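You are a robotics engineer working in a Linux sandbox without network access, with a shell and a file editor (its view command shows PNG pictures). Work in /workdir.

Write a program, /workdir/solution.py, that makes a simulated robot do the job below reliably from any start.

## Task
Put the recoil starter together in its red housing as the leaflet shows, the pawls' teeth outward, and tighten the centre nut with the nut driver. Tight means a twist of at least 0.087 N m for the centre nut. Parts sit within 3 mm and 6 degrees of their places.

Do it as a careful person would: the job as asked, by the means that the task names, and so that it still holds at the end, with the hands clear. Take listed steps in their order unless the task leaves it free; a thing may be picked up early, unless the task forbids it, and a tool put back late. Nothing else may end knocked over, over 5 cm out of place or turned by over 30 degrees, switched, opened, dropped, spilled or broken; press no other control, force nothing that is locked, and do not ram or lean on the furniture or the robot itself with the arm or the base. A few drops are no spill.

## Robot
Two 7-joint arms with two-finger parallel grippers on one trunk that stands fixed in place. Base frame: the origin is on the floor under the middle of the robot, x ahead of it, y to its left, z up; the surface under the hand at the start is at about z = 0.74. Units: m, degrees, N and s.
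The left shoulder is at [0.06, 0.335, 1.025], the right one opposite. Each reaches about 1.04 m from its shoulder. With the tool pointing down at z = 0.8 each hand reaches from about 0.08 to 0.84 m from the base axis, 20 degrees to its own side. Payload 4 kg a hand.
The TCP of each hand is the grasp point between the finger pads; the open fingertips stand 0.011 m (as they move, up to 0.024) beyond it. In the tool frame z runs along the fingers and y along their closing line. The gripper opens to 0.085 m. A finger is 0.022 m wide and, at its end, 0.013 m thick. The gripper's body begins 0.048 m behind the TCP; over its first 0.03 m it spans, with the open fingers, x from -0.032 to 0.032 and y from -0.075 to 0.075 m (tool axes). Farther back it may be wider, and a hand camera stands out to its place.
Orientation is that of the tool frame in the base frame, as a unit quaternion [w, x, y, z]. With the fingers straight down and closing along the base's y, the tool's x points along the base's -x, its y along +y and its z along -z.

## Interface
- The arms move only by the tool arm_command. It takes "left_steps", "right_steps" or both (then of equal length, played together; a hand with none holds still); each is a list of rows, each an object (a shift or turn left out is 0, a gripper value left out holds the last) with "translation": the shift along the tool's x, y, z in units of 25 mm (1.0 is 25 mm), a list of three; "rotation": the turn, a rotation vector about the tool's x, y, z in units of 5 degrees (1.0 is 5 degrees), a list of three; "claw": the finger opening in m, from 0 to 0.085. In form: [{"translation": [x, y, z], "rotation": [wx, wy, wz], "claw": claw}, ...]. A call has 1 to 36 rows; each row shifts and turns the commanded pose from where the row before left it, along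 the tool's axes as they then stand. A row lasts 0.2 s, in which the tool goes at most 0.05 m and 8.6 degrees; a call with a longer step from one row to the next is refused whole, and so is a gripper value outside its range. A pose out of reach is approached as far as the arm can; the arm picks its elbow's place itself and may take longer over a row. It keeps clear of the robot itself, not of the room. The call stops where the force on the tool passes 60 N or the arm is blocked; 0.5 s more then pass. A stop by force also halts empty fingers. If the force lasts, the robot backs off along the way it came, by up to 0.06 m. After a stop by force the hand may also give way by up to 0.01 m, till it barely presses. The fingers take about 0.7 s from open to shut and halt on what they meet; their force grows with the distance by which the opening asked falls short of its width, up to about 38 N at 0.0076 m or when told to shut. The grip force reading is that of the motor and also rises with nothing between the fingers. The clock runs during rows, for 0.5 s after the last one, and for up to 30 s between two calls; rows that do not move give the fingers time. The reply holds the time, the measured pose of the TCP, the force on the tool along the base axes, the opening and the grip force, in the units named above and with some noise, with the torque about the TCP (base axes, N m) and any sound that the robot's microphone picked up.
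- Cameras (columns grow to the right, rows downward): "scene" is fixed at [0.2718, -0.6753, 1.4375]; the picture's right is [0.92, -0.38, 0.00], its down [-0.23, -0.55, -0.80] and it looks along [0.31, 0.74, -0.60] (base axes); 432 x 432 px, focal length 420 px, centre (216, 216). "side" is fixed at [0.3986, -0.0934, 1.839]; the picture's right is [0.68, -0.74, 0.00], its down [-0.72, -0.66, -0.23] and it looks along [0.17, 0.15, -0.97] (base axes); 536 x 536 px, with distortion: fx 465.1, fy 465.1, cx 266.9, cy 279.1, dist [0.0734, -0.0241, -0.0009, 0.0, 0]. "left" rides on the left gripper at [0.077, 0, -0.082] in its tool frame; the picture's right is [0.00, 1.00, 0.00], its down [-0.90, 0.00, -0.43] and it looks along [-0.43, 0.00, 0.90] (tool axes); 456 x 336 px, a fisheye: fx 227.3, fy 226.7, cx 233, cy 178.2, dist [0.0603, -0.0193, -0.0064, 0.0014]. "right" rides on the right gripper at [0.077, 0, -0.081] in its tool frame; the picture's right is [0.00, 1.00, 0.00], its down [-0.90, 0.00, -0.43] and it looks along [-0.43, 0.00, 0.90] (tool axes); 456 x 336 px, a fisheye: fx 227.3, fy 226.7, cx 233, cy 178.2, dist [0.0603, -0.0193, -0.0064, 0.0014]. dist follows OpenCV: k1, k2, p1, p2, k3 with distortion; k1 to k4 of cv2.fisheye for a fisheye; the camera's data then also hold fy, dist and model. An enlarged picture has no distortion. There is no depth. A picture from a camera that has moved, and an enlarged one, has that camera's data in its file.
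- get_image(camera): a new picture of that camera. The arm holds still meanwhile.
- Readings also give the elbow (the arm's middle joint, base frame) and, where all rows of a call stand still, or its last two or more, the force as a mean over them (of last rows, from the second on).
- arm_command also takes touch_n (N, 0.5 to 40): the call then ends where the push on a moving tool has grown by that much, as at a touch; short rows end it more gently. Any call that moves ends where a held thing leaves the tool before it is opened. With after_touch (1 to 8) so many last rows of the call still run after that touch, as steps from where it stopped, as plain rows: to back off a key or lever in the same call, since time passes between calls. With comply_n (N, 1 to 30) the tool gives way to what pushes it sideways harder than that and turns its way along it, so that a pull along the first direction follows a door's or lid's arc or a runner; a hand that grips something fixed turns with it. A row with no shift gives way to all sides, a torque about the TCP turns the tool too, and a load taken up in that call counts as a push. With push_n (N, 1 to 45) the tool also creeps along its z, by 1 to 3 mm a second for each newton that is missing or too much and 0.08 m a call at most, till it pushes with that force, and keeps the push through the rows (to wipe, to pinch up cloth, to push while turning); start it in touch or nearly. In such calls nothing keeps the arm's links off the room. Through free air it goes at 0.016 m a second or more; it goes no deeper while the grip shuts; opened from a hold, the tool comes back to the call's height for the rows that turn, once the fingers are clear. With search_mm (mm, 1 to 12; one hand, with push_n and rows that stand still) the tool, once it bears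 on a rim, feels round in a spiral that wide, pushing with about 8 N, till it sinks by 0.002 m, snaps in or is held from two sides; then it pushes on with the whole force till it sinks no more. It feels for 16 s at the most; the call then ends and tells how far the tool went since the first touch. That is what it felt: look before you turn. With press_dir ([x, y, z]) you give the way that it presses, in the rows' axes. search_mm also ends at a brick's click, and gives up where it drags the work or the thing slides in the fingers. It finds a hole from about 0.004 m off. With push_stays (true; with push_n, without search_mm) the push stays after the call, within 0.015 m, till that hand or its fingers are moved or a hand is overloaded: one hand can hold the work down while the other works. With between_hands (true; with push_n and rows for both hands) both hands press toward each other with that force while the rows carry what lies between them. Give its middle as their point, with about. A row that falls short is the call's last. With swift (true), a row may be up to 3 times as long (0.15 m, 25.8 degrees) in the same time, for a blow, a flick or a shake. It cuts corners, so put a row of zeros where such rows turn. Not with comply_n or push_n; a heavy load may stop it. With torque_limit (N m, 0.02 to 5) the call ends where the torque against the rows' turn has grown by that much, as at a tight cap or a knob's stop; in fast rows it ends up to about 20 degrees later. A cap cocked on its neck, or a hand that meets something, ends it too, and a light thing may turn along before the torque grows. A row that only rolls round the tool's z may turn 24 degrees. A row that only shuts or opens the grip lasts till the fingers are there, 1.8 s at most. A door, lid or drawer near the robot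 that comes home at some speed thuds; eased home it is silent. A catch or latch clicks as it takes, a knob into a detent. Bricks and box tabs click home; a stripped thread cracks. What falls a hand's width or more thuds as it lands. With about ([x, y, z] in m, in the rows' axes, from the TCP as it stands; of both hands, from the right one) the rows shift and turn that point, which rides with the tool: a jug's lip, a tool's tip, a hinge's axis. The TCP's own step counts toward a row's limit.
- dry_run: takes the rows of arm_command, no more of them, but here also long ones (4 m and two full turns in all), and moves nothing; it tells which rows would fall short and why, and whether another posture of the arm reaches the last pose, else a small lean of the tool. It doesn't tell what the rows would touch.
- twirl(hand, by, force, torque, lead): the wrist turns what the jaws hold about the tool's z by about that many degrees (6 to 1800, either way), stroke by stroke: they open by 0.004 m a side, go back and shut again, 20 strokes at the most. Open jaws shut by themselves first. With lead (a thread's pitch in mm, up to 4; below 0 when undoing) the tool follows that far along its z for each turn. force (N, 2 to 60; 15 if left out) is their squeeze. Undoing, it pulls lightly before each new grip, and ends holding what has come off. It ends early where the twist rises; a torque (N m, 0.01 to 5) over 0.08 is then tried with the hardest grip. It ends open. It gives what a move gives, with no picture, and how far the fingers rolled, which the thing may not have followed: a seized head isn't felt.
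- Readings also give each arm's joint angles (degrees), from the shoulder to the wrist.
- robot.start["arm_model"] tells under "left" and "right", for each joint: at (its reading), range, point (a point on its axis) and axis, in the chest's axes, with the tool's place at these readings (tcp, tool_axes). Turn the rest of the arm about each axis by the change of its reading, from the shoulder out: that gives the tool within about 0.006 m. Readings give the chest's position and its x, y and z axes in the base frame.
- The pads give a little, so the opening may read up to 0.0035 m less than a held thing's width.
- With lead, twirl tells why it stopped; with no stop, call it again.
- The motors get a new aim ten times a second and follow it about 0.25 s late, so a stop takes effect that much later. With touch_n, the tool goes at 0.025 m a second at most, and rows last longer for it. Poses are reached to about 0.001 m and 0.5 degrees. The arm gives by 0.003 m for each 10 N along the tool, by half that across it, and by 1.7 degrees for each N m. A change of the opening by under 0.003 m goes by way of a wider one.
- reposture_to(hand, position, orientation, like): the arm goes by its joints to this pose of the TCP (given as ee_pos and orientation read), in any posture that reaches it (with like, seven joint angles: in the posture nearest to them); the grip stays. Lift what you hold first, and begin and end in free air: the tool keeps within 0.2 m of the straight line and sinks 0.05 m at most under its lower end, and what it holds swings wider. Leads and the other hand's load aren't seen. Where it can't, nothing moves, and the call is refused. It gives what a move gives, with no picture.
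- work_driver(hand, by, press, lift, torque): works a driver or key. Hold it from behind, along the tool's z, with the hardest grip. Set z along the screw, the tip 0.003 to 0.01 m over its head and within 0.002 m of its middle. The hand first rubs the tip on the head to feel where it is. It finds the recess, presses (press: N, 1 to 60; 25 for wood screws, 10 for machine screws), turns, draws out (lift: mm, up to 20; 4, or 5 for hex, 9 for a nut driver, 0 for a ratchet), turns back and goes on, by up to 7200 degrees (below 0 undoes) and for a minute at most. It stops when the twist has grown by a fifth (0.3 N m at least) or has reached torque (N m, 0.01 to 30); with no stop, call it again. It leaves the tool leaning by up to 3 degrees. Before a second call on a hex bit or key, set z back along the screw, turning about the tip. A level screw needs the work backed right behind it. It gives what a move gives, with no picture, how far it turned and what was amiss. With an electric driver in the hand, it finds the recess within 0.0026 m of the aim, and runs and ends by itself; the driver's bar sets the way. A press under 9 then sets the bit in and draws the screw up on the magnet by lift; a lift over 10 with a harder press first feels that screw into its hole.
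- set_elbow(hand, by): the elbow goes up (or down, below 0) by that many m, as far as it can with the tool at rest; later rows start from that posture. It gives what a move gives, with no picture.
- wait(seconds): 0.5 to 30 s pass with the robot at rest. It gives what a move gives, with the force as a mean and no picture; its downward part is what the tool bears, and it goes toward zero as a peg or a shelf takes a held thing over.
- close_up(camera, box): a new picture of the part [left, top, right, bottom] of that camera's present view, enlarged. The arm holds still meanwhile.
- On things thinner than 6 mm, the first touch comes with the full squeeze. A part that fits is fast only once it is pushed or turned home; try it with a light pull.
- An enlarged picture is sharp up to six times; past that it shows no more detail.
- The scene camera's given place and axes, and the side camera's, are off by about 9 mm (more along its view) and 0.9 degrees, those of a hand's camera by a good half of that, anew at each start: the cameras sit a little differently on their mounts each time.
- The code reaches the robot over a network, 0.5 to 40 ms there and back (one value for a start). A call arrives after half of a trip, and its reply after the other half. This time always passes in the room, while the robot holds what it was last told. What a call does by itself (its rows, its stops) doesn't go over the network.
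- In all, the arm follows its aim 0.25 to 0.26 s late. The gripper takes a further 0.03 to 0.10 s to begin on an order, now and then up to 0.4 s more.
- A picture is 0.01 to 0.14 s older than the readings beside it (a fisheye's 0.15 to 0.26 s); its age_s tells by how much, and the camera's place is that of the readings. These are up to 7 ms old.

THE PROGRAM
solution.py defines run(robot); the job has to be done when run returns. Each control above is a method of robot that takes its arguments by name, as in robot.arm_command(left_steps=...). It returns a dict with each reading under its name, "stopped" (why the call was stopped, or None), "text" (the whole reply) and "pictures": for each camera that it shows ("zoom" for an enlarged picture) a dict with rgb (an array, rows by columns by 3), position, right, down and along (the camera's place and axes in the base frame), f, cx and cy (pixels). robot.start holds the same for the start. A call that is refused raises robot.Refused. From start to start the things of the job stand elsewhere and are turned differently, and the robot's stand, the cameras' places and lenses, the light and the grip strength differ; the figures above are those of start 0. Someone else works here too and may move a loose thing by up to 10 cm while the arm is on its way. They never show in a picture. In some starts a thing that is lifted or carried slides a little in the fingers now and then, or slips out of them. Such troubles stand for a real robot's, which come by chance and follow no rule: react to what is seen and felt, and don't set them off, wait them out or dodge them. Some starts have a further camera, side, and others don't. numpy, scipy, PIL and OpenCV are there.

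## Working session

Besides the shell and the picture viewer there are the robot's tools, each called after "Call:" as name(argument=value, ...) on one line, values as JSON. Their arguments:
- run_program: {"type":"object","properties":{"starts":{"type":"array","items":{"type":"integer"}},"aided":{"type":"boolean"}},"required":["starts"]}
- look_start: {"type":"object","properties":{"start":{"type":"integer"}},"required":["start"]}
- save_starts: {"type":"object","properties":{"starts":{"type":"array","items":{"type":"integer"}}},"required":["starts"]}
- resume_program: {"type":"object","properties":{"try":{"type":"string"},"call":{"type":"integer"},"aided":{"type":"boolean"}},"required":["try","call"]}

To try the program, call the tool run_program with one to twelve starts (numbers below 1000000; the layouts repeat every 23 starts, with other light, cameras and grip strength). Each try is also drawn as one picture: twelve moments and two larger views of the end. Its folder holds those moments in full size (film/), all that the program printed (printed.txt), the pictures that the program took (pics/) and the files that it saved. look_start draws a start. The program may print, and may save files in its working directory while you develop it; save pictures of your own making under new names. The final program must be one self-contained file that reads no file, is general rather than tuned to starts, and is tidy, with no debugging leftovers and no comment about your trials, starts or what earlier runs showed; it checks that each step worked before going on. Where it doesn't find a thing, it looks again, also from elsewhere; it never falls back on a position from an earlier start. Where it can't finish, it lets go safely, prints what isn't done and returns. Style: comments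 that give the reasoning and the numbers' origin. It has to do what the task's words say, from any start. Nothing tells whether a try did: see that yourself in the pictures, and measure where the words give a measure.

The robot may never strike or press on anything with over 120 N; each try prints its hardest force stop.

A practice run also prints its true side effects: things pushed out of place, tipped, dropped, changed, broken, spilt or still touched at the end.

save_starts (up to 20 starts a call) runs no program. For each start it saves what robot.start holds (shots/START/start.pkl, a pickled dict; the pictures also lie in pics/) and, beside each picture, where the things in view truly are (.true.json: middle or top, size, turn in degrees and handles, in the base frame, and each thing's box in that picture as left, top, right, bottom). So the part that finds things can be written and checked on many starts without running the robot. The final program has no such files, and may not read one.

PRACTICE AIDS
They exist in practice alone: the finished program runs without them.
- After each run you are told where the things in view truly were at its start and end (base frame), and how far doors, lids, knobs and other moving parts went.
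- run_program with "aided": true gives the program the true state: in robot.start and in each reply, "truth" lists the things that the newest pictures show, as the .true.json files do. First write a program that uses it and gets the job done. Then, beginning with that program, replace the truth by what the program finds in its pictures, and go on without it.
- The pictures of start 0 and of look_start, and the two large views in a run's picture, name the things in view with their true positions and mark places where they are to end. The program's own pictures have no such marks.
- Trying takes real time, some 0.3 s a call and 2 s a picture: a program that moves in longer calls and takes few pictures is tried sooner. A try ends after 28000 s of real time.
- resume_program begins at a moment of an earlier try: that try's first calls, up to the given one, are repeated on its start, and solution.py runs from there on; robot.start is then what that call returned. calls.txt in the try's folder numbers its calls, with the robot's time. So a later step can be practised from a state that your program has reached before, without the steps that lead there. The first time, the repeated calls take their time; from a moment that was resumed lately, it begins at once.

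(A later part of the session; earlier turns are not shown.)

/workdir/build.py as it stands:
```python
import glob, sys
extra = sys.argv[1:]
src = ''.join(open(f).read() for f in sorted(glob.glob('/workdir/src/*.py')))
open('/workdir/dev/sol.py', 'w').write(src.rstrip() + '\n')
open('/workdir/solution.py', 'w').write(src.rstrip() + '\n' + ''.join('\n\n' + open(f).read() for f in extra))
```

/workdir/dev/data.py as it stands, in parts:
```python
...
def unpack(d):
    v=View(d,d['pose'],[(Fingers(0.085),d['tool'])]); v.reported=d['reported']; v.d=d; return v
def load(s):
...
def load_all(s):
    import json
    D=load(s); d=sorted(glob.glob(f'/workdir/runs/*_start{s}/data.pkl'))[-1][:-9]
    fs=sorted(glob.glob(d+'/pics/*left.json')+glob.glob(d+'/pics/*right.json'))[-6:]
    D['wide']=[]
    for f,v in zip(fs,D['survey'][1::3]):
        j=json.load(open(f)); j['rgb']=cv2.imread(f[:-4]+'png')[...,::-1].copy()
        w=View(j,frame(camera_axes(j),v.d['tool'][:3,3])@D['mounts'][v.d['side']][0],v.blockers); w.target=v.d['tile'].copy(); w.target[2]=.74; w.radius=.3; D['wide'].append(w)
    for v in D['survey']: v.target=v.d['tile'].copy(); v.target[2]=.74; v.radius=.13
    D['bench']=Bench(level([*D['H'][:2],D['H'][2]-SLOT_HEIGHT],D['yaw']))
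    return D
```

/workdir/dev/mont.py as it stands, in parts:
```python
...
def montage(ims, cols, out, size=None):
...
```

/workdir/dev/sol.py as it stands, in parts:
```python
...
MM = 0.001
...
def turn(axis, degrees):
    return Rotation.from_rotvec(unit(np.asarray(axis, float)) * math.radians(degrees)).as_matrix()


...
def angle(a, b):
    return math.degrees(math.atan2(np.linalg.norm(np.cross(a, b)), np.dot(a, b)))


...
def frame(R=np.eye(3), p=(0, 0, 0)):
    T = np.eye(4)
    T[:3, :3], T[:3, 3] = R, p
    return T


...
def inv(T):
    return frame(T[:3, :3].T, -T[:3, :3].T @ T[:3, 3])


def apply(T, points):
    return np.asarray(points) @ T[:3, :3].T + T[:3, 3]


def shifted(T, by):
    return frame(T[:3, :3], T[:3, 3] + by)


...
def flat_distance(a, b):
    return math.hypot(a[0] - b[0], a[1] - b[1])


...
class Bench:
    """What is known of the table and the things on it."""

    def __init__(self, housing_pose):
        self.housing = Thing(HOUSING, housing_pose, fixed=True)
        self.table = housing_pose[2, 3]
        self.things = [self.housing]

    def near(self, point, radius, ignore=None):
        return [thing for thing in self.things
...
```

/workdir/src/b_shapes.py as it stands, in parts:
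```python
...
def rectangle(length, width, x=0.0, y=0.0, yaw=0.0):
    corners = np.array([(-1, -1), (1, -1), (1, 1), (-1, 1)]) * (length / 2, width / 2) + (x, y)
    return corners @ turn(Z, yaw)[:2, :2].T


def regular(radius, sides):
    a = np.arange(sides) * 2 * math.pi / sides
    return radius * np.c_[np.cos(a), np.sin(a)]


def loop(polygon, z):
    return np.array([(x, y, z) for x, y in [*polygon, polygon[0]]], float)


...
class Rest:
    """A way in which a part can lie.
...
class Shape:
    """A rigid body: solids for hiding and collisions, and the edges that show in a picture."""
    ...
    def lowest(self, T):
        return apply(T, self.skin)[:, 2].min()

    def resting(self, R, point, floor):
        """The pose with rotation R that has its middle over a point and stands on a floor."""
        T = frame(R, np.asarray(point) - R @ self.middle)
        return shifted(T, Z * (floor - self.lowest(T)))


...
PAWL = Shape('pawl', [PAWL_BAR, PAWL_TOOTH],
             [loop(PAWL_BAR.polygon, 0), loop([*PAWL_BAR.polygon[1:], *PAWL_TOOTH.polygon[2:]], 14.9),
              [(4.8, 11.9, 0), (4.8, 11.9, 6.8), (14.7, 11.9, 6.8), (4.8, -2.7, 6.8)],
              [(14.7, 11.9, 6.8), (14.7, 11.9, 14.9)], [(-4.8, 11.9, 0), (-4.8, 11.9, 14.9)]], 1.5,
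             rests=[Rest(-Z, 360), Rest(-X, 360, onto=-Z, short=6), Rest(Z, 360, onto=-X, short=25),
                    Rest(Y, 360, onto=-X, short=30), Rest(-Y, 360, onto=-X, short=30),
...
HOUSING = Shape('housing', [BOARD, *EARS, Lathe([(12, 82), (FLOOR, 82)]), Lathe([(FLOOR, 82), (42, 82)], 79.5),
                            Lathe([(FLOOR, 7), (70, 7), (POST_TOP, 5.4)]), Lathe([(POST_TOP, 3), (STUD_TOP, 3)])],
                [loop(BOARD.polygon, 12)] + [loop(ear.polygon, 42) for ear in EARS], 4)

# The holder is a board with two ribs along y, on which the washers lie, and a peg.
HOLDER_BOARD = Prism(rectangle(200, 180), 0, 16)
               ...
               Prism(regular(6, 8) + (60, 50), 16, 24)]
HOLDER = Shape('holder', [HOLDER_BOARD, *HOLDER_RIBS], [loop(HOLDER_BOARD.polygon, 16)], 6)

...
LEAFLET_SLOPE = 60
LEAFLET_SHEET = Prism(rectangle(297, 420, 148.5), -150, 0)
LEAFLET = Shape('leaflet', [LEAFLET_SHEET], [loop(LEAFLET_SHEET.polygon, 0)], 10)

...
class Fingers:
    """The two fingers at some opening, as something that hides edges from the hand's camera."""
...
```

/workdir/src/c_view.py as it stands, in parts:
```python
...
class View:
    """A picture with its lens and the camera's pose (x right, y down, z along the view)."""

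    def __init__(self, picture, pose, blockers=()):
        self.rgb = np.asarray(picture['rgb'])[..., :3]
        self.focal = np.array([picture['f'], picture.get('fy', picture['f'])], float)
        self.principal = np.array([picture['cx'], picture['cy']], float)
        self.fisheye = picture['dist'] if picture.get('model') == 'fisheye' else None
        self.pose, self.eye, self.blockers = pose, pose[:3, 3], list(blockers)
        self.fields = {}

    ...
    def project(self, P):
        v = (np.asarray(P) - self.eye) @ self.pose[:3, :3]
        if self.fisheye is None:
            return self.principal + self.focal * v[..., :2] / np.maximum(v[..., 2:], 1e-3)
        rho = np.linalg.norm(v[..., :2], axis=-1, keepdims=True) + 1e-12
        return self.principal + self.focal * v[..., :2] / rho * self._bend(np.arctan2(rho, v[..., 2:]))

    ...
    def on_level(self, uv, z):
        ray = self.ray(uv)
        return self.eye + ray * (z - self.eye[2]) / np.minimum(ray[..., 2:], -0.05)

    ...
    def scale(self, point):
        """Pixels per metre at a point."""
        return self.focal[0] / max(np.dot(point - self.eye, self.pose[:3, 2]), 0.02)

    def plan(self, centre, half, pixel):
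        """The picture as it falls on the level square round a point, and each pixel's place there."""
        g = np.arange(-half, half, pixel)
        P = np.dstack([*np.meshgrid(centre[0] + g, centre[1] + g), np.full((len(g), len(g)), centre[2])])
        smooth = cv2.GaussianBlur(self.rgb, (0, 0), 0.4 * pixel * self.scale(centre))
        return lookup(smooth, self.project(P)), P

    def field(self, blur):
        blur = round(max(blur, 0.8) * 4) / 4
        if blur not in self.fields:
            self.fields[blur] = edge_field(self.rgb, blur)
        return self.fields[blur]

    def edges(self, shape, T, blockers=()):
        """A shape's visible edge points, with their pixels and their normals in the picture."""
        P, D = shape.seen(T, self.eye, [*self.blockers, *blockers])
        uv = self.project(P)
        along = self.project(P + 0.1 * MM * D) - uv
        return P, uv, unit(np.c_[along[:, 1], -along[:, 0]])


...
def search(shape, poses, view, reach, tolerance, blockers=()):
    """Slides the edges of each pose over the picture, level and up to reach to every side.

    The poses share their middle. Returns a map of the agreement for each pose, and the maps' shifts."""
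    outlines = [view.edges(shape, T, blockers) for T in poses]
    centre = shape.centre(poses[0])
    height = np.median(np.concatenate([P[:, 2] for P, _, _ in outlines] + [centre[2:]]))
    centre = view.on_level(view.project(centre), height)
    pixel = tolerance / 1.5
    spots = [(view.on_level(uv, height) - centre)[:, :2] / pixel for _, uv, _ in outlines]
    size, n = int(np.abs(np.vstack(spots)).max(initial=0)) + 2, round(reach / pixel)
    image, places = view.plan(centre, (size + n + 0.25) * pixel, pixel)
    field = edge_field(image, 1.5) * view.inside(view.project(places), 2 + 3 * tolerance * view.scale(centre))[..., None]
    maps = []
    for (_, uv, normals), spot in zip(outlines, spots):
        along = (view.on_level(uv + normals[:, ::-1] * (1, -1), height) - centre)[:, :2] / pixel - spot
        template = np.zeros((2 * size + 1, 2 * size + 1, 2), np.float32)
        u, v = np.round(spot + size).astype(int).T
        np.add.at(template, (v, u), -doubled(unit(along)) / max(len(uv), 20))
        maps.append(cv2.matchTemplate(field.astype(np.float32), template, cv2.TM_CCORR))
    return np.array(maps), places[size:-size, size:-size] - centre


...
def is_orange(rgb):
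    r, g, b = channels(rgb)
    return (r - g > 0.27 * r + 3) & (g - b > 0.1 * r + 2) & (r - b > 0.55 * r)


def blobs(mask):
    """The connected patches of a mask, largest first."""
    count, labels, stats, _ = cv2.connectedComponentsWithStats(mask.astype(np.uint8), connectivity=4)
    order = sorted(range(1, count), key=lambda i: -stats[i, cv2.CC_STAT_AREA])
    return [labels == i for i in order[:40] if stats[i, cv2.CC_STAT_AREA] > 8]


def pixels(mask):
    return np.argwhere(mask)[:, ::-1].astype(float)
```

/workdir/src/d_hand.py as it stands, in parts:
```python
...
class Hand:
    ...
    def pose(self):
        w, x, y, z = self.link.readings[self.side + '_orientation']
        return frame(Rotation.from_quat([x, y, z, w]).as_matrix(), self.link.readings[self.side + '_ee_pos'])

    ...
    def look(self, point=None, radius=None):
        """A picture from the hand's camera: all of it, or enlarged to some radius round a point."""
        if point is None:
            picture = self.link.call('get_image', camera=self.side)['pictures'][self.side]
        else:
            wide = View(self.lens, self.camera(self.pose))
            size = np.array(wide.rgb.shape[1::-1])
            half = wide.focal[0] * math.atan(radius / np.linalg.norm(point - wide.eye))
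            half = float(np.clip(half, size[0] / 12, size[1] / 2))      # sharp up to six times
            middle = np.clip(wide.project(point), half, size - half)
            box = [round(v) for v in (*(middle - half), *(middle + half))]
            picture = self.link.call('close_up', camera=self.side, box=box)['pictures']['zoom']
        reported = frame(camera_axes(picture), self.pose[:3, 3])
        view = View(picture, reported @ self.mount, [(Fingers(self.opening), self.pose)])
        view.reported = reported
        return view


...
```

```bash
cd /workdir; python3 - <<'EOF'
s=open('src/c_view.py').read()
s=s.replace("def __init__(self, picture, pose, blockers=()):","def __init__(self, picture, pose):")
s=s.replace("self.pose, self.eye, self.blockers = pose, pose[:3, 3], list(blockers)","self.pose, self.eye = pose, pose[:3, 3]")
s=s.replace("[*self.blockers, *blockers])","blockers)")
s=s.replace('''    maps = []
    for (_, uv, normals), spot''','''    maps, field = [], cv2.split(field.astype(np.float32))
    for (_, uv, normals), spot''')
s=s.replace("maps.append(cv2.matchTemplate(field.astype(np.float32), template, cv2.TM_CCORR))","maps.append(sum(cv2.matchTemplate(f, t, cv2.TM_CCORR) for f, t in zip(field, cv2.split(template))))")
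open('src/c_view.py','w').write(s)
s=open('src/d_hand.py').read()
s=s.replace("view = View(picture, reported @ self.mount, [(Fingers(self.opening), self.pose)])\n        view.reported = reported","view = View(picture, reported @ self.mount)\n        view.reported, view.target, view.radius = reported, point, radius")
open('src/d_hand.py','w').write(s)
s=open('src/b_shapes.py').read()
s=s.replace("[loop(HOLDER_BOARD.polygon, 16)], 6)","[loop(HOLDER_BOARD.polygon, 16)], 6, rests=[Rest(-Z, 180)])")
s=s.replace("LEAFLET = Shape('leaflet', [LEAFLET_SHEET], [loop(LEAFLET_SHEET.polygon, 0)], 10)","LEAFLET = Shape('leaflet', [LEAFLET_SHEET], [[(60, -210, 0), (0, -210, 0), (0, 210, 0), (60, 210, 0)]], 5)")
open('src/b_shapes.py','w').write(s)
s=open('dev/data.py').read()
s=s.replace("v=View(d,d['pose'],[(Fingers(0.085),d['tool'])])","v=View(d,d['pose'])").replace(",v.blockers)",")").replace("v.radius=.13","v.radius=.115")
open('dev/data.py','w').write(s)
EOF
cat > src/e_bench.py <<'EOF'
# ------------------------------------------------------------------------------------------------- bench

class Thing:
    def __init__(self, shape, pose):
        self.shape, self.pose = shape, pose

    @property
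    def centre(self):
        return self.shape.centre(self.pose)

    @property
    def bottom(self):
        return self.shape.lowest(self.pose)

    @property
    def rest(self):
        return min(self.shape.rests, key=lambda rest: angle(self.pose[:3, :3] @ rest.down, -Z))

    def skin(self):
        return apply(self.pose, self.shape.skin)

    def distance(self, P):
        return self.shape.distance(apply(inv(self.pose), P))


class Bench:
    """What is known of the table and the things on it."""

    def __init__(self, housing_pose):
        self.housing = Thing(HOUSING, housing_pose)
        self.table = housing_pose[2, 3]
        self.things = [self.housing]

    def on_post(self, height):
        return apply(self.housing.pose, Z * height * MM)

    def near(self, point, radius, ignore=None):
        return [thing for thing in self.things
                if thing is not ignore and flat_distance(thing.centre, point) < radius + thing.shape.radius]

    def support(self, point, ignore=None):
        """The height of the topmost thing under a point, and that thing (None for the table)."""
        plumb = np.array([*point[:2], self.table]) + np.outer(np.arange(0.1, 0, -0.25 * MM), Z)
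        tops = [(plumb[thing.distance(plumb) < 1e-6, 2].max(initial=0), thing) for thing in self.near(point, 0, ignore)]
        return max([(self.table, None), *tops], key=lambda top: top[0])

    def room(self, thing, radius=0.05):
        """The gap between a thing and its nearest neighbour, below 0 where they cut into each other."""
        skin = thing.skin()
        gaps = [min(other.distance(skin).min(), thing.distance(other.skin()).min())
                for other in self.near(thing.centre, thing.shape.radius + radius, thing)]
        return min(gaps, default=radius)

    def land(self, shape, T, eye):
        """Slides a sighted pose along the line of sight till it rests on something. None if no part lies so."""
        centre = shape.centre(T)
        for height in self.table + np.arange(66, -1, -2) * MM:
            point = centre + (eye - centre) / (eye[2] - centre[2]) * (height - shape.lowest(T))
            floor, support = self.support(point)
            if abs(floor - height) < 1.5 * MM:
                thing = Thing(shape, shape.resting(T[:3, :3], point, floor))
                return thing if self.is_plausible(thing, support) else None
        return None

    def is_plausible(self, thing, support):
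        """Rules out the leaflet's drawings, the housing's screws, and the hubs and holes of other parts."""
        if support is not None and support.shape is LEAFLET:
            return False
        lookalikes = [other.centre for other in self.things if other.shape is not HOLDER]
        lookalikes += list(apply(self.housing.pose, SCREWS))
        if min(flat_distance(thing.centre, point) for point in lookalikes) < 6 * MM:
            return False
        return thing.shape is PAWL or self.room(thing, 0) > -3 * MM     # a pawl is sighted by colour, without its yaw

    def sightings(self, shape, views):
        """Things of this shape that the views may show, the likeliest first."""
        found = []
        for merit, T, view in sorted(self.orange_spots(views) if shape is PAWL else self.edge_spots(shape, views),
                                     key=lambda spot: -spot[0])[:60]:
            thing = self.land(shape, T, view.eye)
            if thing and all(flat_distance(thing.centre, other.centre) > shape.radius for other in found):
                thing.merit = merit
                found.append(thing)
        return found

    def edge_spots(self, shape, views):
        tolerance = float(np.clip(0.04 * shape.radius, 0.8 * MM, 4 * MM))
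        step = min(15, math.degrees(3 * tolerance / shape.radius))
        rotations = [R for rest in shape.rests for R in rest.rotations(step)]
        around = np.round(regular(1.5 * min(shape.radius, 0.04) / tolerance, 32)).astype(int)
        for view in views:
            poses = [shape.resting(R, view.target, self.table + 6 * MM) for R in rotations]
            maps, shifts = search(shape, poses, view, view.radius, tolerance)
            best = maps.max(0)
            peaks = np.argwhere((best >= cv2.dilate(best, np.ones((7, 7), np.uint8))) & (best > 0.3))
            for peak in peaks:
                k = maps[:, peak[0], peak[1]].argmax()
                # Long straight edges fit a shape just as well a little farther on; a real part does not.
                beside = maps[k][tuple(np.clip(peak + around, 0, len(best) - 1).T)].max()
                yield best[tuple(peak)] - max(beside, 0), shifted(poses[k], shifts[tuple(peak)]), view

    def orange_spots(self, views):
        for view in views:
            for blob in blobs(cv2.morphologyEx(is_orange(view.rgb).astype(np.uint8), cv2.MORPH_OPEN, np.ones((2, 2)))):
                point = view.on_level(pixels(blob).mean(0), self.table + PAWL.middle[2])
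                area = blob.sum() / view.scale(point) ** 2 / (400 * MM ** 2)        # a pawl shows about 400 mm2
                if 0.1 < area < 2.5:
                    yield min(area, 1), PAWL.resting(np.eye(3), point, self.table), view

    def add_leaflet(self, views):
        """Finds the leaflet, which stands behind the housing and faces the robot, by its lower edge."""
        foot = self.on_post(0) + 0.3 * X
        poses = [frame(turn(Z, yaw) @ turn(Y, -LEAFLET_SLOPE), foot) for yaw in range(-30, 31, 2)]
        searches = [search(LEAFLET, poses, view, 0.2, 4 * MM) for view in views]
        total = sum(maps for maps, _ in searches)
        k, i, j = np.unravel_index(total.argmax(), total.shape)
        if total[k, i, j] > 0.5:
            self.things.append(Thing(LEAFLET, shifted(poses[k], searches[0][1][i, j])))
        return total[k, i, j]


EOF
python3 - <<'EOF'
s=open('/workdir/src/b_shapes.py').read()
s=s.replace("# The holder is a board","SCREWS = np.vstack([loop(rectangle(172, 200), 12)[1:], loop(regular(93, 6)[1::2], 42)[1:]]) * MM\n\n# The holder is a board")
open('/workdir/src/b_shapes.py','w').write(s)
s=open('/workdir/src/c_view.py').read()
s=s.replace('''    The poses share their middle. Returns a map of the agreement for each pose, and the maps' shifts."""
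    outlines = [view.edges(shape, T, blockers) for T in poses]
    centre = shape.centre(poses[0])
    height = np.median(np.concatenate([P[:, 2] for P, _, _ in outlines] + [centre[2:]]))
    centre = view.on_level(view.project(centre), height)
''','''    Returns a map of the agreement for each pose, and the shift that each cell of the maps stands for."""
    outlines = [view.edges(shape, T, blockers) for T in poses]
    points = np.vstack([P for P, _, _ in outlines] + [poses[0][:3, 3]])
    height = np.median(points[:, 2])
    centre = view.on_level(view.project(points.mean(0)), height)
''')
open('/workdir/src/c_view.py','w').write(s)
EOF
python3 build.py dev/collect.py; cd dev; python3 - <<'EOF'
from data import *
D=load_all(5); B=D['bench']; ims=[]
for v in (D['survey'][1],D['survey'][10]):
    im,P=v.plan(B.on_post(12),.125,.35*MM); im=im[...,::-1].copy()
    for q in apply(B.housing.pose,SCREWS):
        p=v.on_level(v.project(q),B.table+.012); cv2.circle(im,tuple(((p-P[0,0])[:2]/.35/MM).astype(int)),3,(0,255,0),-1)
    ims.append(im)
montage(ims,2,'../v/a.png')
EOF
```

```text
(no output)
```

View /workdir/v/a.png

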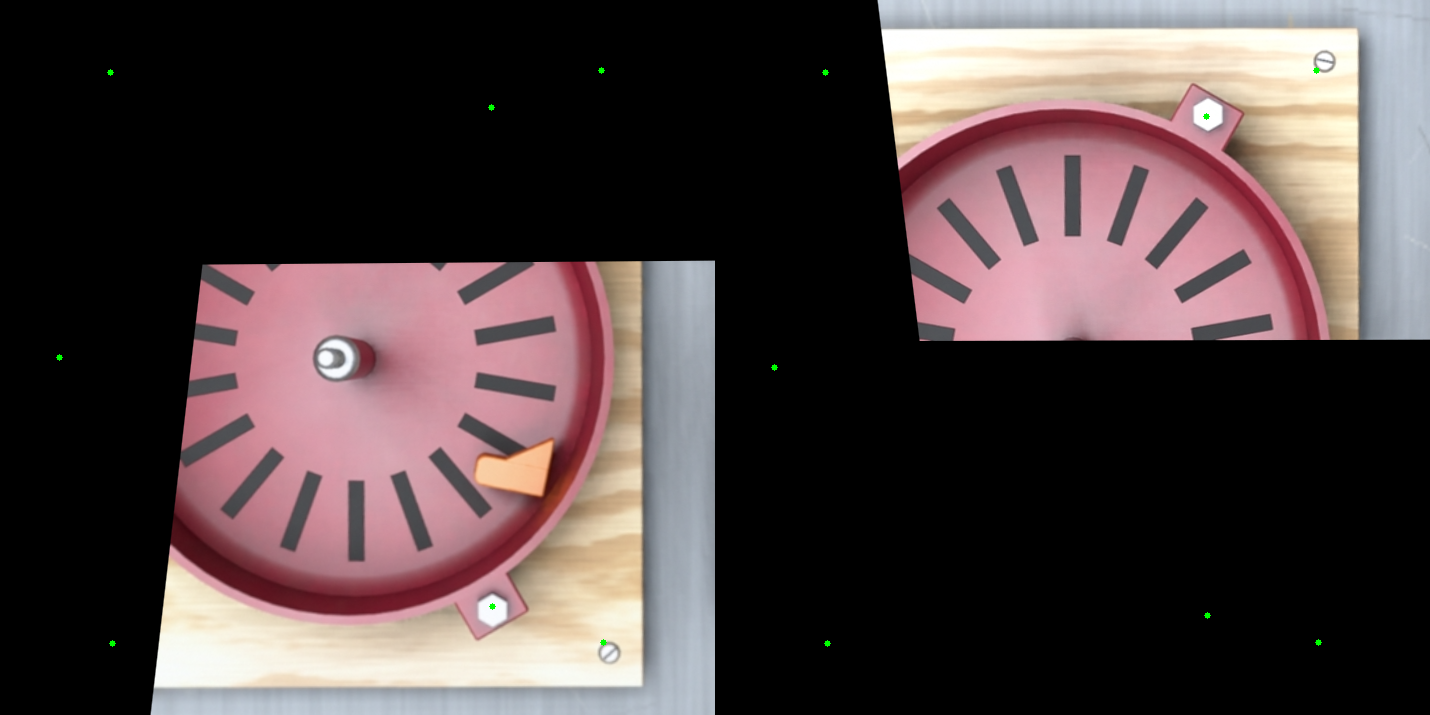

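```bash
cd /workdir && ls && cat build.py && cat src/a_head.py src/b_shapes.py
```

```text
build.py
dev
mont.py
pics
runs
shots
solution.py
src
start0
v
import glob, sys
extra = sys.argv[1:]
src = ''.join(open(f).read() for f in sorted(glob.glob('/workdir/src/*.py')))
open('/workdir/dev/sol.py', 'w').write(src.rstrip() + '\n')
open('/workdir/solution.py', 'w').write(src.rstrip() + '\n' + ''.join('\n\n' + open(f).read() for f in extra))
"""Assembles the recoil starter as its leaflet shows and tightens the centre nut.

1. Both hand cameras are calibrated on the housing's vent slots, which also places the housing.
2. The table is surveyed, and whatever lies in the housing is taken out.
3. In the leaflet's order each part is measured, stood upright if need be, picked up, measured again in
   the fingers, fitted by touch and then looked at in its seat.
4. The nut is started by hand. One hand passes the nut driver to the other, which tightens the nut, and
   the driver goes back the way it came.

Lengths are in metres and angles in degrees; poses are 4 x 4 matrices in the base frame. The sizes of the
parts and of the gripper were measured in calibrated close-ups.
"""
import itertools
import math

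import cv2
import numpy as np
from scipy.optimize import least_squares
from scipy.spatial.transform import Rotation

MM = 0.001
X, Y, Z = np.eye(3)
DOWN = np.diag([-1.0, 1.0, -1.0])     # fingers down, closing along y, camera on the robot's side


class Trouble(Exception):
    """A step has failed in a way that a fresh look and another try may mend."""


class GiveUp(Exception):
    """The job cannot be finished."""


# ---------------------------------------------------------------------------------------------- geometry

def unit(v):
    return v / (np.linalg.norm(v, axis=-1, keepdims=True) + 1e-12)


def turn(axis, degrees):
    return Rotation.from_rotvec(unit(np.asarray(axis, float)) * math.radians(degrees)).as_matrix()


def swing(a, b):
    """The shortest rotation that takes direction a to direction b."""
    axis = np.cross(a, b)
    if np.linalg.norm(axis) < 1e-9:
        axis = np.cross(a, X if abs(a[0]) < 0.9 else Y)
    return turn(axis, angle(a, b))


def angle(a, b):
    return math.degrees(math.atan2(np.linalg.norm(np.cross(a, b)), np.dot(a, b)))


def heading(v):
    return math.degrees(math.atan2(v[1], v[0]))


def wrap(degrees, period=360.0):
    return (degrees + period / 2) % period - period / 2


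def rotvec(R):
    return Rotation.from_matrix(R).as_rotvec(degrees=True)


def frame(R=np.eye(3), p=(0, 0, 0)):
    T = np.eye(4)
    T[:3, :3], T[:3, 3] = R, p
    return T


def level(p, yaw=0.0):
    return frame(turn(Z, yaw), p)


def inv(T):
    return frame(T[:3, :3].T, -T[:3, :3].T @ T[:3, 3])


def apply(T, points):
    return np.asarray(points) @ T[:3, :3].T + T[:3, 3]


def shifted(T, by):
    return frame(T[:3, :3], T[:3, 3] + by)


def turned(T, R, about):
    return frame(R @ T[:3, :3], about + R @ (T[:3, 3] - about))


def blend(A, B, s):
    R = Rotation.from_rotvec(s * rotvec(B[:3, :3] @ A[:3, :3].T), degrees=True).as_matrix()
    return frame(R @ A[:3, :3], A[:3, 3] + s * (B[:3, 3] - A[:3, 3]))


def flat_distance(a, b):
    return math.hypot(a[0] - b[0], a[1] - b[1])


# ------------------------------------------------------------------------------------------------ shapes
# Shapes are given in millimetres, with the origin under their middle and z up as assembled.

class Lathe:
    """A body of revolution about z, from (z, radius) pairs and the radius of its bore."""

    def __init__(self, profile, bore=0.0):
        self.z, self.r = np.array(profile, float).T * MM
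        self.bore = bore * MM

    def distance(self, P):
        rho, z = np.hypot(P[..., 0], P[..., 1]), P[..., 2]
        d = np.maximum(rho - np.interp(z, self.z, self.r), np.maximum(self.z[0] - z, z - self.z[-1]))
        return np.maximum(d, self.bore - rho) if self.bore else d

    def outline(self, eye, spacing):
        """Points and directions of the two lines along which a ray from the eye grazes the side."""
        n = max(2, round((self.z[-1] - self.z[0]) / spacing))
        z = self.z[0] + (np.arange(n) + 0.5) / n * (self.z[-1] - self.z[0])
        r = np.interp(z, self.z, self.r)
        slope = (np.interp(z + 0.1 * MM, self.z, self.r) - r) / (0.1 * MM)
        cosine = (r + slope * (eye[2] - z)) / (math.hypot(eye[0], eye[1]) + 1e-9)
        z, r, slope, cosine = (np.tile(v[np.abs(cosine) < 0.95], 2) for v in (z, r, slope, cosine))
        a = math.atan2(eye[1], eye[0]) + np.arccos(cosine) * np.repeat([1, -1], len(z) // 2)
        return (np.c_[r * np.cos(a), r * np.sin(a), z],
                unit(np.c_[slope * np.cos(a), slope * np.sin(a), np.ones(len(z))]))

    def skin(self):
        heights = np.linspace(self.z[0], self.z[-1], 2 + int((self.z[-1] - self.z[0]) / (4 * MM)))
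        rings = [(np.interp(z, self.z, self.r), z) for z in heights]
        if self.bore:
            rings.append((self.bore, self.z[-1]))
        return np.vstack([sample(ring(r / MM, z / MM), 3 * MM)[0] for r, z in rings])


class Prism:
    """An upright prism on a convex polygon whose corners run anticlockwise."""

    def __init__(self, polygon, bottom, top):
        self.polygon, self.bottom, self.top = np.array(polygon, float), bottom, top
        side = np.roll(self.polygon, -1, 0) - self.polygon
        self.normals = unit(np.c_[side[:, 1], -side[:, 0]])
        self.offsets = (self.normals * self.polygon).sum(1) * MM

    def distance(self, P):
        side = (P[..., :2] @ self.normals.T - self.offsets).max(-1)
        return np.maximum(side, np.maximum(self.bottom * MM - P[..., 2], P[..., 2] - self.top * MM))

    def edges(self):
        return ([loop(self.polygon, self.bottom), loop(self.polygon, self.top)]
                + [[(x, y, self.bottom), (x, y, self.top)] for x, y in self.polygon])

    def corners(self):
        return np.vstack([loop(self.polygon, self.bottom)[1:], loop(self.polygon, self.top)[1:]]) * MM

    def skin(self):
        return np.vstack([self.corners()] + [sample(edge, 3 * MM)[0] for edge in self.edges()])


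def rectangle(length, width, x=0.0, y=0.0, yaw=0.0):
    corners = np.array([(-1, -1), (1, -1), (1, 1), (-1, 1)]) * (length / 2, width / 2) + (x, y)
    return corners @ turn(Z, yaw)[:2, :2].T


def regular(radius, sides):
    a = np.arange(sides) * 2 * math.pi / sides
    return radius * np.c_[np.cos(a), np.sin(a)]


def loop(polygon, z):
    return np.array([(x, y, z) for x, y in [*polygon, polygon[0]]], float)


def ring(radius, z):
    return loop(regular(radius, 72), z)


def sample(line, spacing):
    """Evenly spaced points on a polyline, and its direction at each."""
    line = np.array(line, float) * MM
    step = np.diff(line, axis=0)
    ends = np.r_[0, np.cumsum(np.linalg.norm(step, axis=1))]
    n = max(round(ends[-1] / spacing), 12 if len(line) > 12 else 1)
    s = (np.arange(n) + 0.5) / n * ends[-1]
    i = np.searchsorted(ends, s) - 1
    return line[i] + unit(step[i]) * (s - ends[i])[:, None], unit(step[i])


class Rest:
    """A way in which a part can lie.

    down is the part's own direction that then points down, and period the yaw after which it looks the same
    (0 if it is round). A part that lies wrongly is next turned onto another side; it may be let go short of
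    that by some degrees, as it topples the rest of the way."""

    def __init__(self, down, period=0, onto=None, short=0):
        self.down, self.period, self.onto, self.short = unit(np.array(down, float)), period, onto, short

    def rotations(self, step):
        return [turn(Z, yaw) @ swing(self.down, -Z) for yaw in np.arange(0, max(self.period, 1), step)]


class Shape:
    """A rigid body: solids for hiding and collisions, and the edges that show in a picture."""

    def __init__(self, name, solids, edges, spacing, rests=(Rest(-Z),)):
        self.name, self.solids, self.spacing, self.rests = name, solids, spacing * MM, rests
        self.points, self.directions = map(np.vstack, zip(*(sample(e, self.spacing) for e in edges)))
        self.skin = np.vstack([solid.skin() for solid in solids])
        self.middle = (self.skin.min(0) + self.skin.max(0)) / 2
        self.radius = np.linalg.norm(self.skin - self.middle, axis=1).max()
        self.height = self.skin[:, 2].max()

    def distance(self, P):
        """Roughly the distance of points from the body, negative inside it."""
        return np.min([solid.distance(P) for solid in self.solids], axis=0)

    def hides(self, P, eye, steps):
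        """Whether the body stands between points and the eye, all in its own frame."""
        path = P[:, None] + unit(eye - P)[:, None] * steps[:, None]
        return (self.distance(path) < -0.1 * MM).any(1)

    def seen(self, T, eye, blockers=()):
        """The edge points and their directions that an eye sees with the body at T."""
        own_eye = apply(inv(T), eye)
        parts = [(self.points, self.directions)]
        parts += [s.outline(own_eye, self.spacing) for s in self.solids if isinstance(s, Lathe)]
        P, D = map(np.vstack, zip(*parts))
        keep = ~self.hides(P, own_eye, np.geomspace(0.4 * MM, 2 * self.radius, 14))
        P, D = apply(T, P[keep]), D[keep] @ T[:3, :3].T
        for shape, pose in blockers:
            keep = ~shape.hides(apply(inv(pose), P), apply(inv(pose), eye), np.arange(2, 90, 2) * MM)
            P, D = P[keep], D[keep]
        return P, D

    def centre(self, T):
        return apply(T, self.middle)

    def lowest(self, T):
        return apply(T, self.skin)[:, 2].min()

    def resting(self, R, point, floor):
        """The pose with rotation R that has its middle over a point and stands on a floor."""
        T = frame(R, np.asarray(point) - R @ self.middle)
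        return shifted(T, Z * (floor - self.lowest(T)))


def tube(name, radius, bore, height, spacing, **options):
    circles = [(radius, 0), (radius, height), (bore, 0), (bore, height)]
    return Shape(name, [Lathe([(0, radius), (height, radius)], bore)], [ring(*c) for c in circles], spacing, **options)


# The sizes are those of the edges as they show; the edges are bevelled by about 0.3 mm.
CASSETTE = tube('spring cassette', 29, 7.7, 12, 3)
BLUE_WASHER = tube('blue washer', 16.9, 7.7, 4.9, 2)
STEEL_WASHER = tube('steel washer', 10.7, 3.35, 1.9, 1.5)
SPRING = tube('friction spring', 10.1, 8, 12, 1.5, rests=[Rest(-Z), Rest(Y, 180, onto=-Z, short=30)])
PLATE = Shape('guide plate', [Lathe([(0, 33.7), (2.3, 33.7)], 3.5), Lathe([(2.3, 13.7), (12, 13.7)], 3.5)],
              [ring(33.7, 0), ring(33.7, 2.3), ring(13.7, 2.3), ring(13.7, 12), ring(3.5, 12)], 3)

NUT_BODY = Prism(regular(5.6, 6), 0, 4.7)       # M6: 10 mm across the flats, corners on x
NUT = Shape('centre nut', [NUT_BODY], NUT_BODY.edges() + [ring(3.45, 0), ring(3.45, 4.7)], 0.9,
            rests=[Rest(-Z, 60), Rest(Y, 180, onto=-Z, short=30)])

POCKET_X, POCKET_FLOOR = 27, 23                 # the pockets lie on the reel's x axis
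REEL_BLOCK = Prism(rectangle(79.8, 47.6), 16, 29.8)
REEL = Shape('rope reel', [Lathe([(0, 69.8), (16, 69.8)], 7.7), REEL_BLOCK],
             [ring(69.8, 0), ring(69.8, 16), ring(7.7, 29.8), *REEL_BLOCK.edges(),
              *(loop(rectangle(11.6, 25.5, x), 29.8) for x in (POCKET_X, -POCKET_X))], 3, rests=[Rest(-Z, 180)])

# The pawl is a bar along y, rounded at -y. Its tooth points along x and is flush with the bar's top.
# It stays upright only if it is set down squarely, but topples safely onto its broad back.
PAWL_BAR = Prism([(4.8, 11.9), (-4.8, 11.9), (-4.8, -9.4), (-4.1, -11.2), (-2.3, -11.9), (2.3, -11.9), (4.1, -11.2),
                  (4.8, -9.4)], 0, 14.9)
PAWL_TOOTH = Prism([(4, 11.9), (4, -2.7), (4.8, -2.7), (14.7, 11.9)], 6.8, 14.9)
PAWL = Shape('pawl', [PAWL_BAR, PAWL_TOOTH],
             [loop(PAWL_BAR.polygon, 0), loop([*PAWL_BAR.polygon[1:], *PAWL_TOOTH.polygon[2:]], 14.9),
              [(4.8, 11.9, 0), (4.8, 11.9, 6.8), (14.7, 11.9, 6.8), (4.8, -2.7, 6.8)],
              [(14.7, 11.9, 6.8), (14.7, 11.9, 14.9)], [(-4.8, 11.9, 0), (-4.8, 11.9, 14.9)]], 1.5,
             rests=[Rest(-Z, 360), Rest(-X, 360, onto=-Z, short=6), Rest(Z, 360, onto=-X, short=25),
                    Rest(Y, 360, onto=-X, short=30), Rest(-Y, 360, onto=-X, short=30),
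                    Rest((0.91, -0.41, 0), 360, onto=Y, short=28), Rest((0.57, 0, -0.82), 360, onto=-Z, short=0)])

# The driver's origin is the mouth of its socket; z runs to the end of the handle, which is 34 mm wide and
# 30 mm high as it lies. It rests on the socket and the handle, so its axis rises by 2.5 degrees.
DRIVER = Shape('nut driver', [Lathe([(0, 6.8), (22, 6.8), (28, 3.1), (125, 3.1)]),
                              Lathe([(125, 8), (127, 11.5), (132, 13.2), (146, 12.3), (160, 15), (175, 16.5),
                                     (215, 16.8), (222, 16), (227, 13), (230, 7)])],
               [ring(6.8, 0), ring(8, 125), ring(9, 229.5)], 2.5, rests=[Rest((1, 0, -0.044), 360)])

# Heights on the housing count from the table top, and one ear points along -x.
FLOOR, POST_TOP, STUD_TOP = 16, 72, 96
SLOT_RADIUS, SLOT_HEIGHT = 56 * MM, 16 * MM   # 18 dark slots, the first at 10 degrees
BOARD = Prism(rectangle(199, 229), 0, 12)
EARS = [Prism(rectangle(17, 18, 90, 0, a), 12, 42) for a in (60, 180, 300)]
HOUSING = Shape('housing', [BOARD, *EARS, Lathe([(12, 82), (FLOOR, 82)]), Lathe([(FLOOR, 82), (42, 82)], 79.5),
                            Lathe([(FLOOR, 7), (70, 7), (POST_TOP, 5.4)]), Lathe([(POST_TOP, 3), (STUD_TOP, 3)])],
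                [loop(BOARD.polygon, 12)] + [loop(ear.polygon, 42) for ear in EARS], 4)

SCREWS = np.vstack([loop(rectangle(172, 200), 12)[1:], loop(regular(93, 6)[1::2], 42)[1:]]) * MM

# The holder is a board with two ribs along y, on which the washers lie, and a peg.
HOLDER_BOARD = Prism(rectangle(200, 180), 0, 16)
HOLDER_RIBS = [Prism(rectangle(8, 36, -60, 50), 16, 24), Prism(rectangle(8, 36, 0, 50), 16, 24),
               Prism(regular(6, 8) + (60, 50), 16, 24)]
HOLDER = Shape('holder', [HOLDER_BOARD, *HOLDER_RIBS], [loop(HOLDER_BOARD.polygon, 16)], 6, rests=[Rest(-Z, 180)])

# The leaflet is an A3 sheet that rises along x from its lower edge, which is the y axis.
LEAFLET_SLOPE = 60
LEAFLET_SHEET = Prism(rectangle(297, 420, 148.5), -150, 0)
LEAFLET = Shape('leaflet', [LEAFLET_SHEET], [[(60, -210, 0), (0, -210, 0), (0, 210, 0), (60, 210, 0)]], 5)


def tip_length(opening):
    """How far the fingertips stand beyond the TCP; they swing on an arc as they open."""
    return float(np.interp(opening, [0, 0.022, 0.034, 0.045, 0.058, 0.07, 0.085],
                           [0.0241, 0.024, 0.023, 0.0217, 0.0191, 0.0161, 0.0108]))


def gripper_boxes(opening):
    """The gripper as boxes in the tool frame: rows of x0, x1, y0, y1, z0, z1."""
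    y, tip = opening / 2 / MM, tip_length(opening) / MM
    finger = [(-11, 11, y, y + 7.5, tip - 5, tip), (-11, 11, y, y + 13.5, tip - 42, tip - 5),
              (-19, 19, y, y + 33, tip - 62, tip - 42), (-20, 20, y, 76, -95, tip - 58)]
    mirrored = [(x0, x1, -y1, -y0, z0, z1) for x0, x1, y0, y1, z0, z1 in finger]
    body = [(-32, 32, -45, 45, -100, -48), (-46, 46, -46, 46, -330, -100), (-63, -38, -18, 18, -122, -83),
            (40, 100, -17, 17, -125, -81), (40, 82, -52, 52, -172, -140)]
    return np.array(finger + mirrored + body) * MM


class Fingers:
    """The two fingers at some opening, as something that hides edges from the hand's camera."""

    def __init__(self, opening):
        self.boxes = gripper_boxes(opening)[[0, 1, 2, 4, 5, 6]] + np.tile([-0.7 * MM, 0.7 * MM], 3)

    def distance(self, P):
        return box_distance(P, self.boxes)

    hides = Shape.hides


def box_distance(P, boxes):
    beyond = np.maximum(boxes[:, 0::2] - P[..., None, :], P[..., None, :] - boxes[:, 1::2])
    return (np.linalg.norm(np.maximum(beyond, 0), axis=-1) + np.minimum(beyond.max(-1), 0)).min(-1)
```

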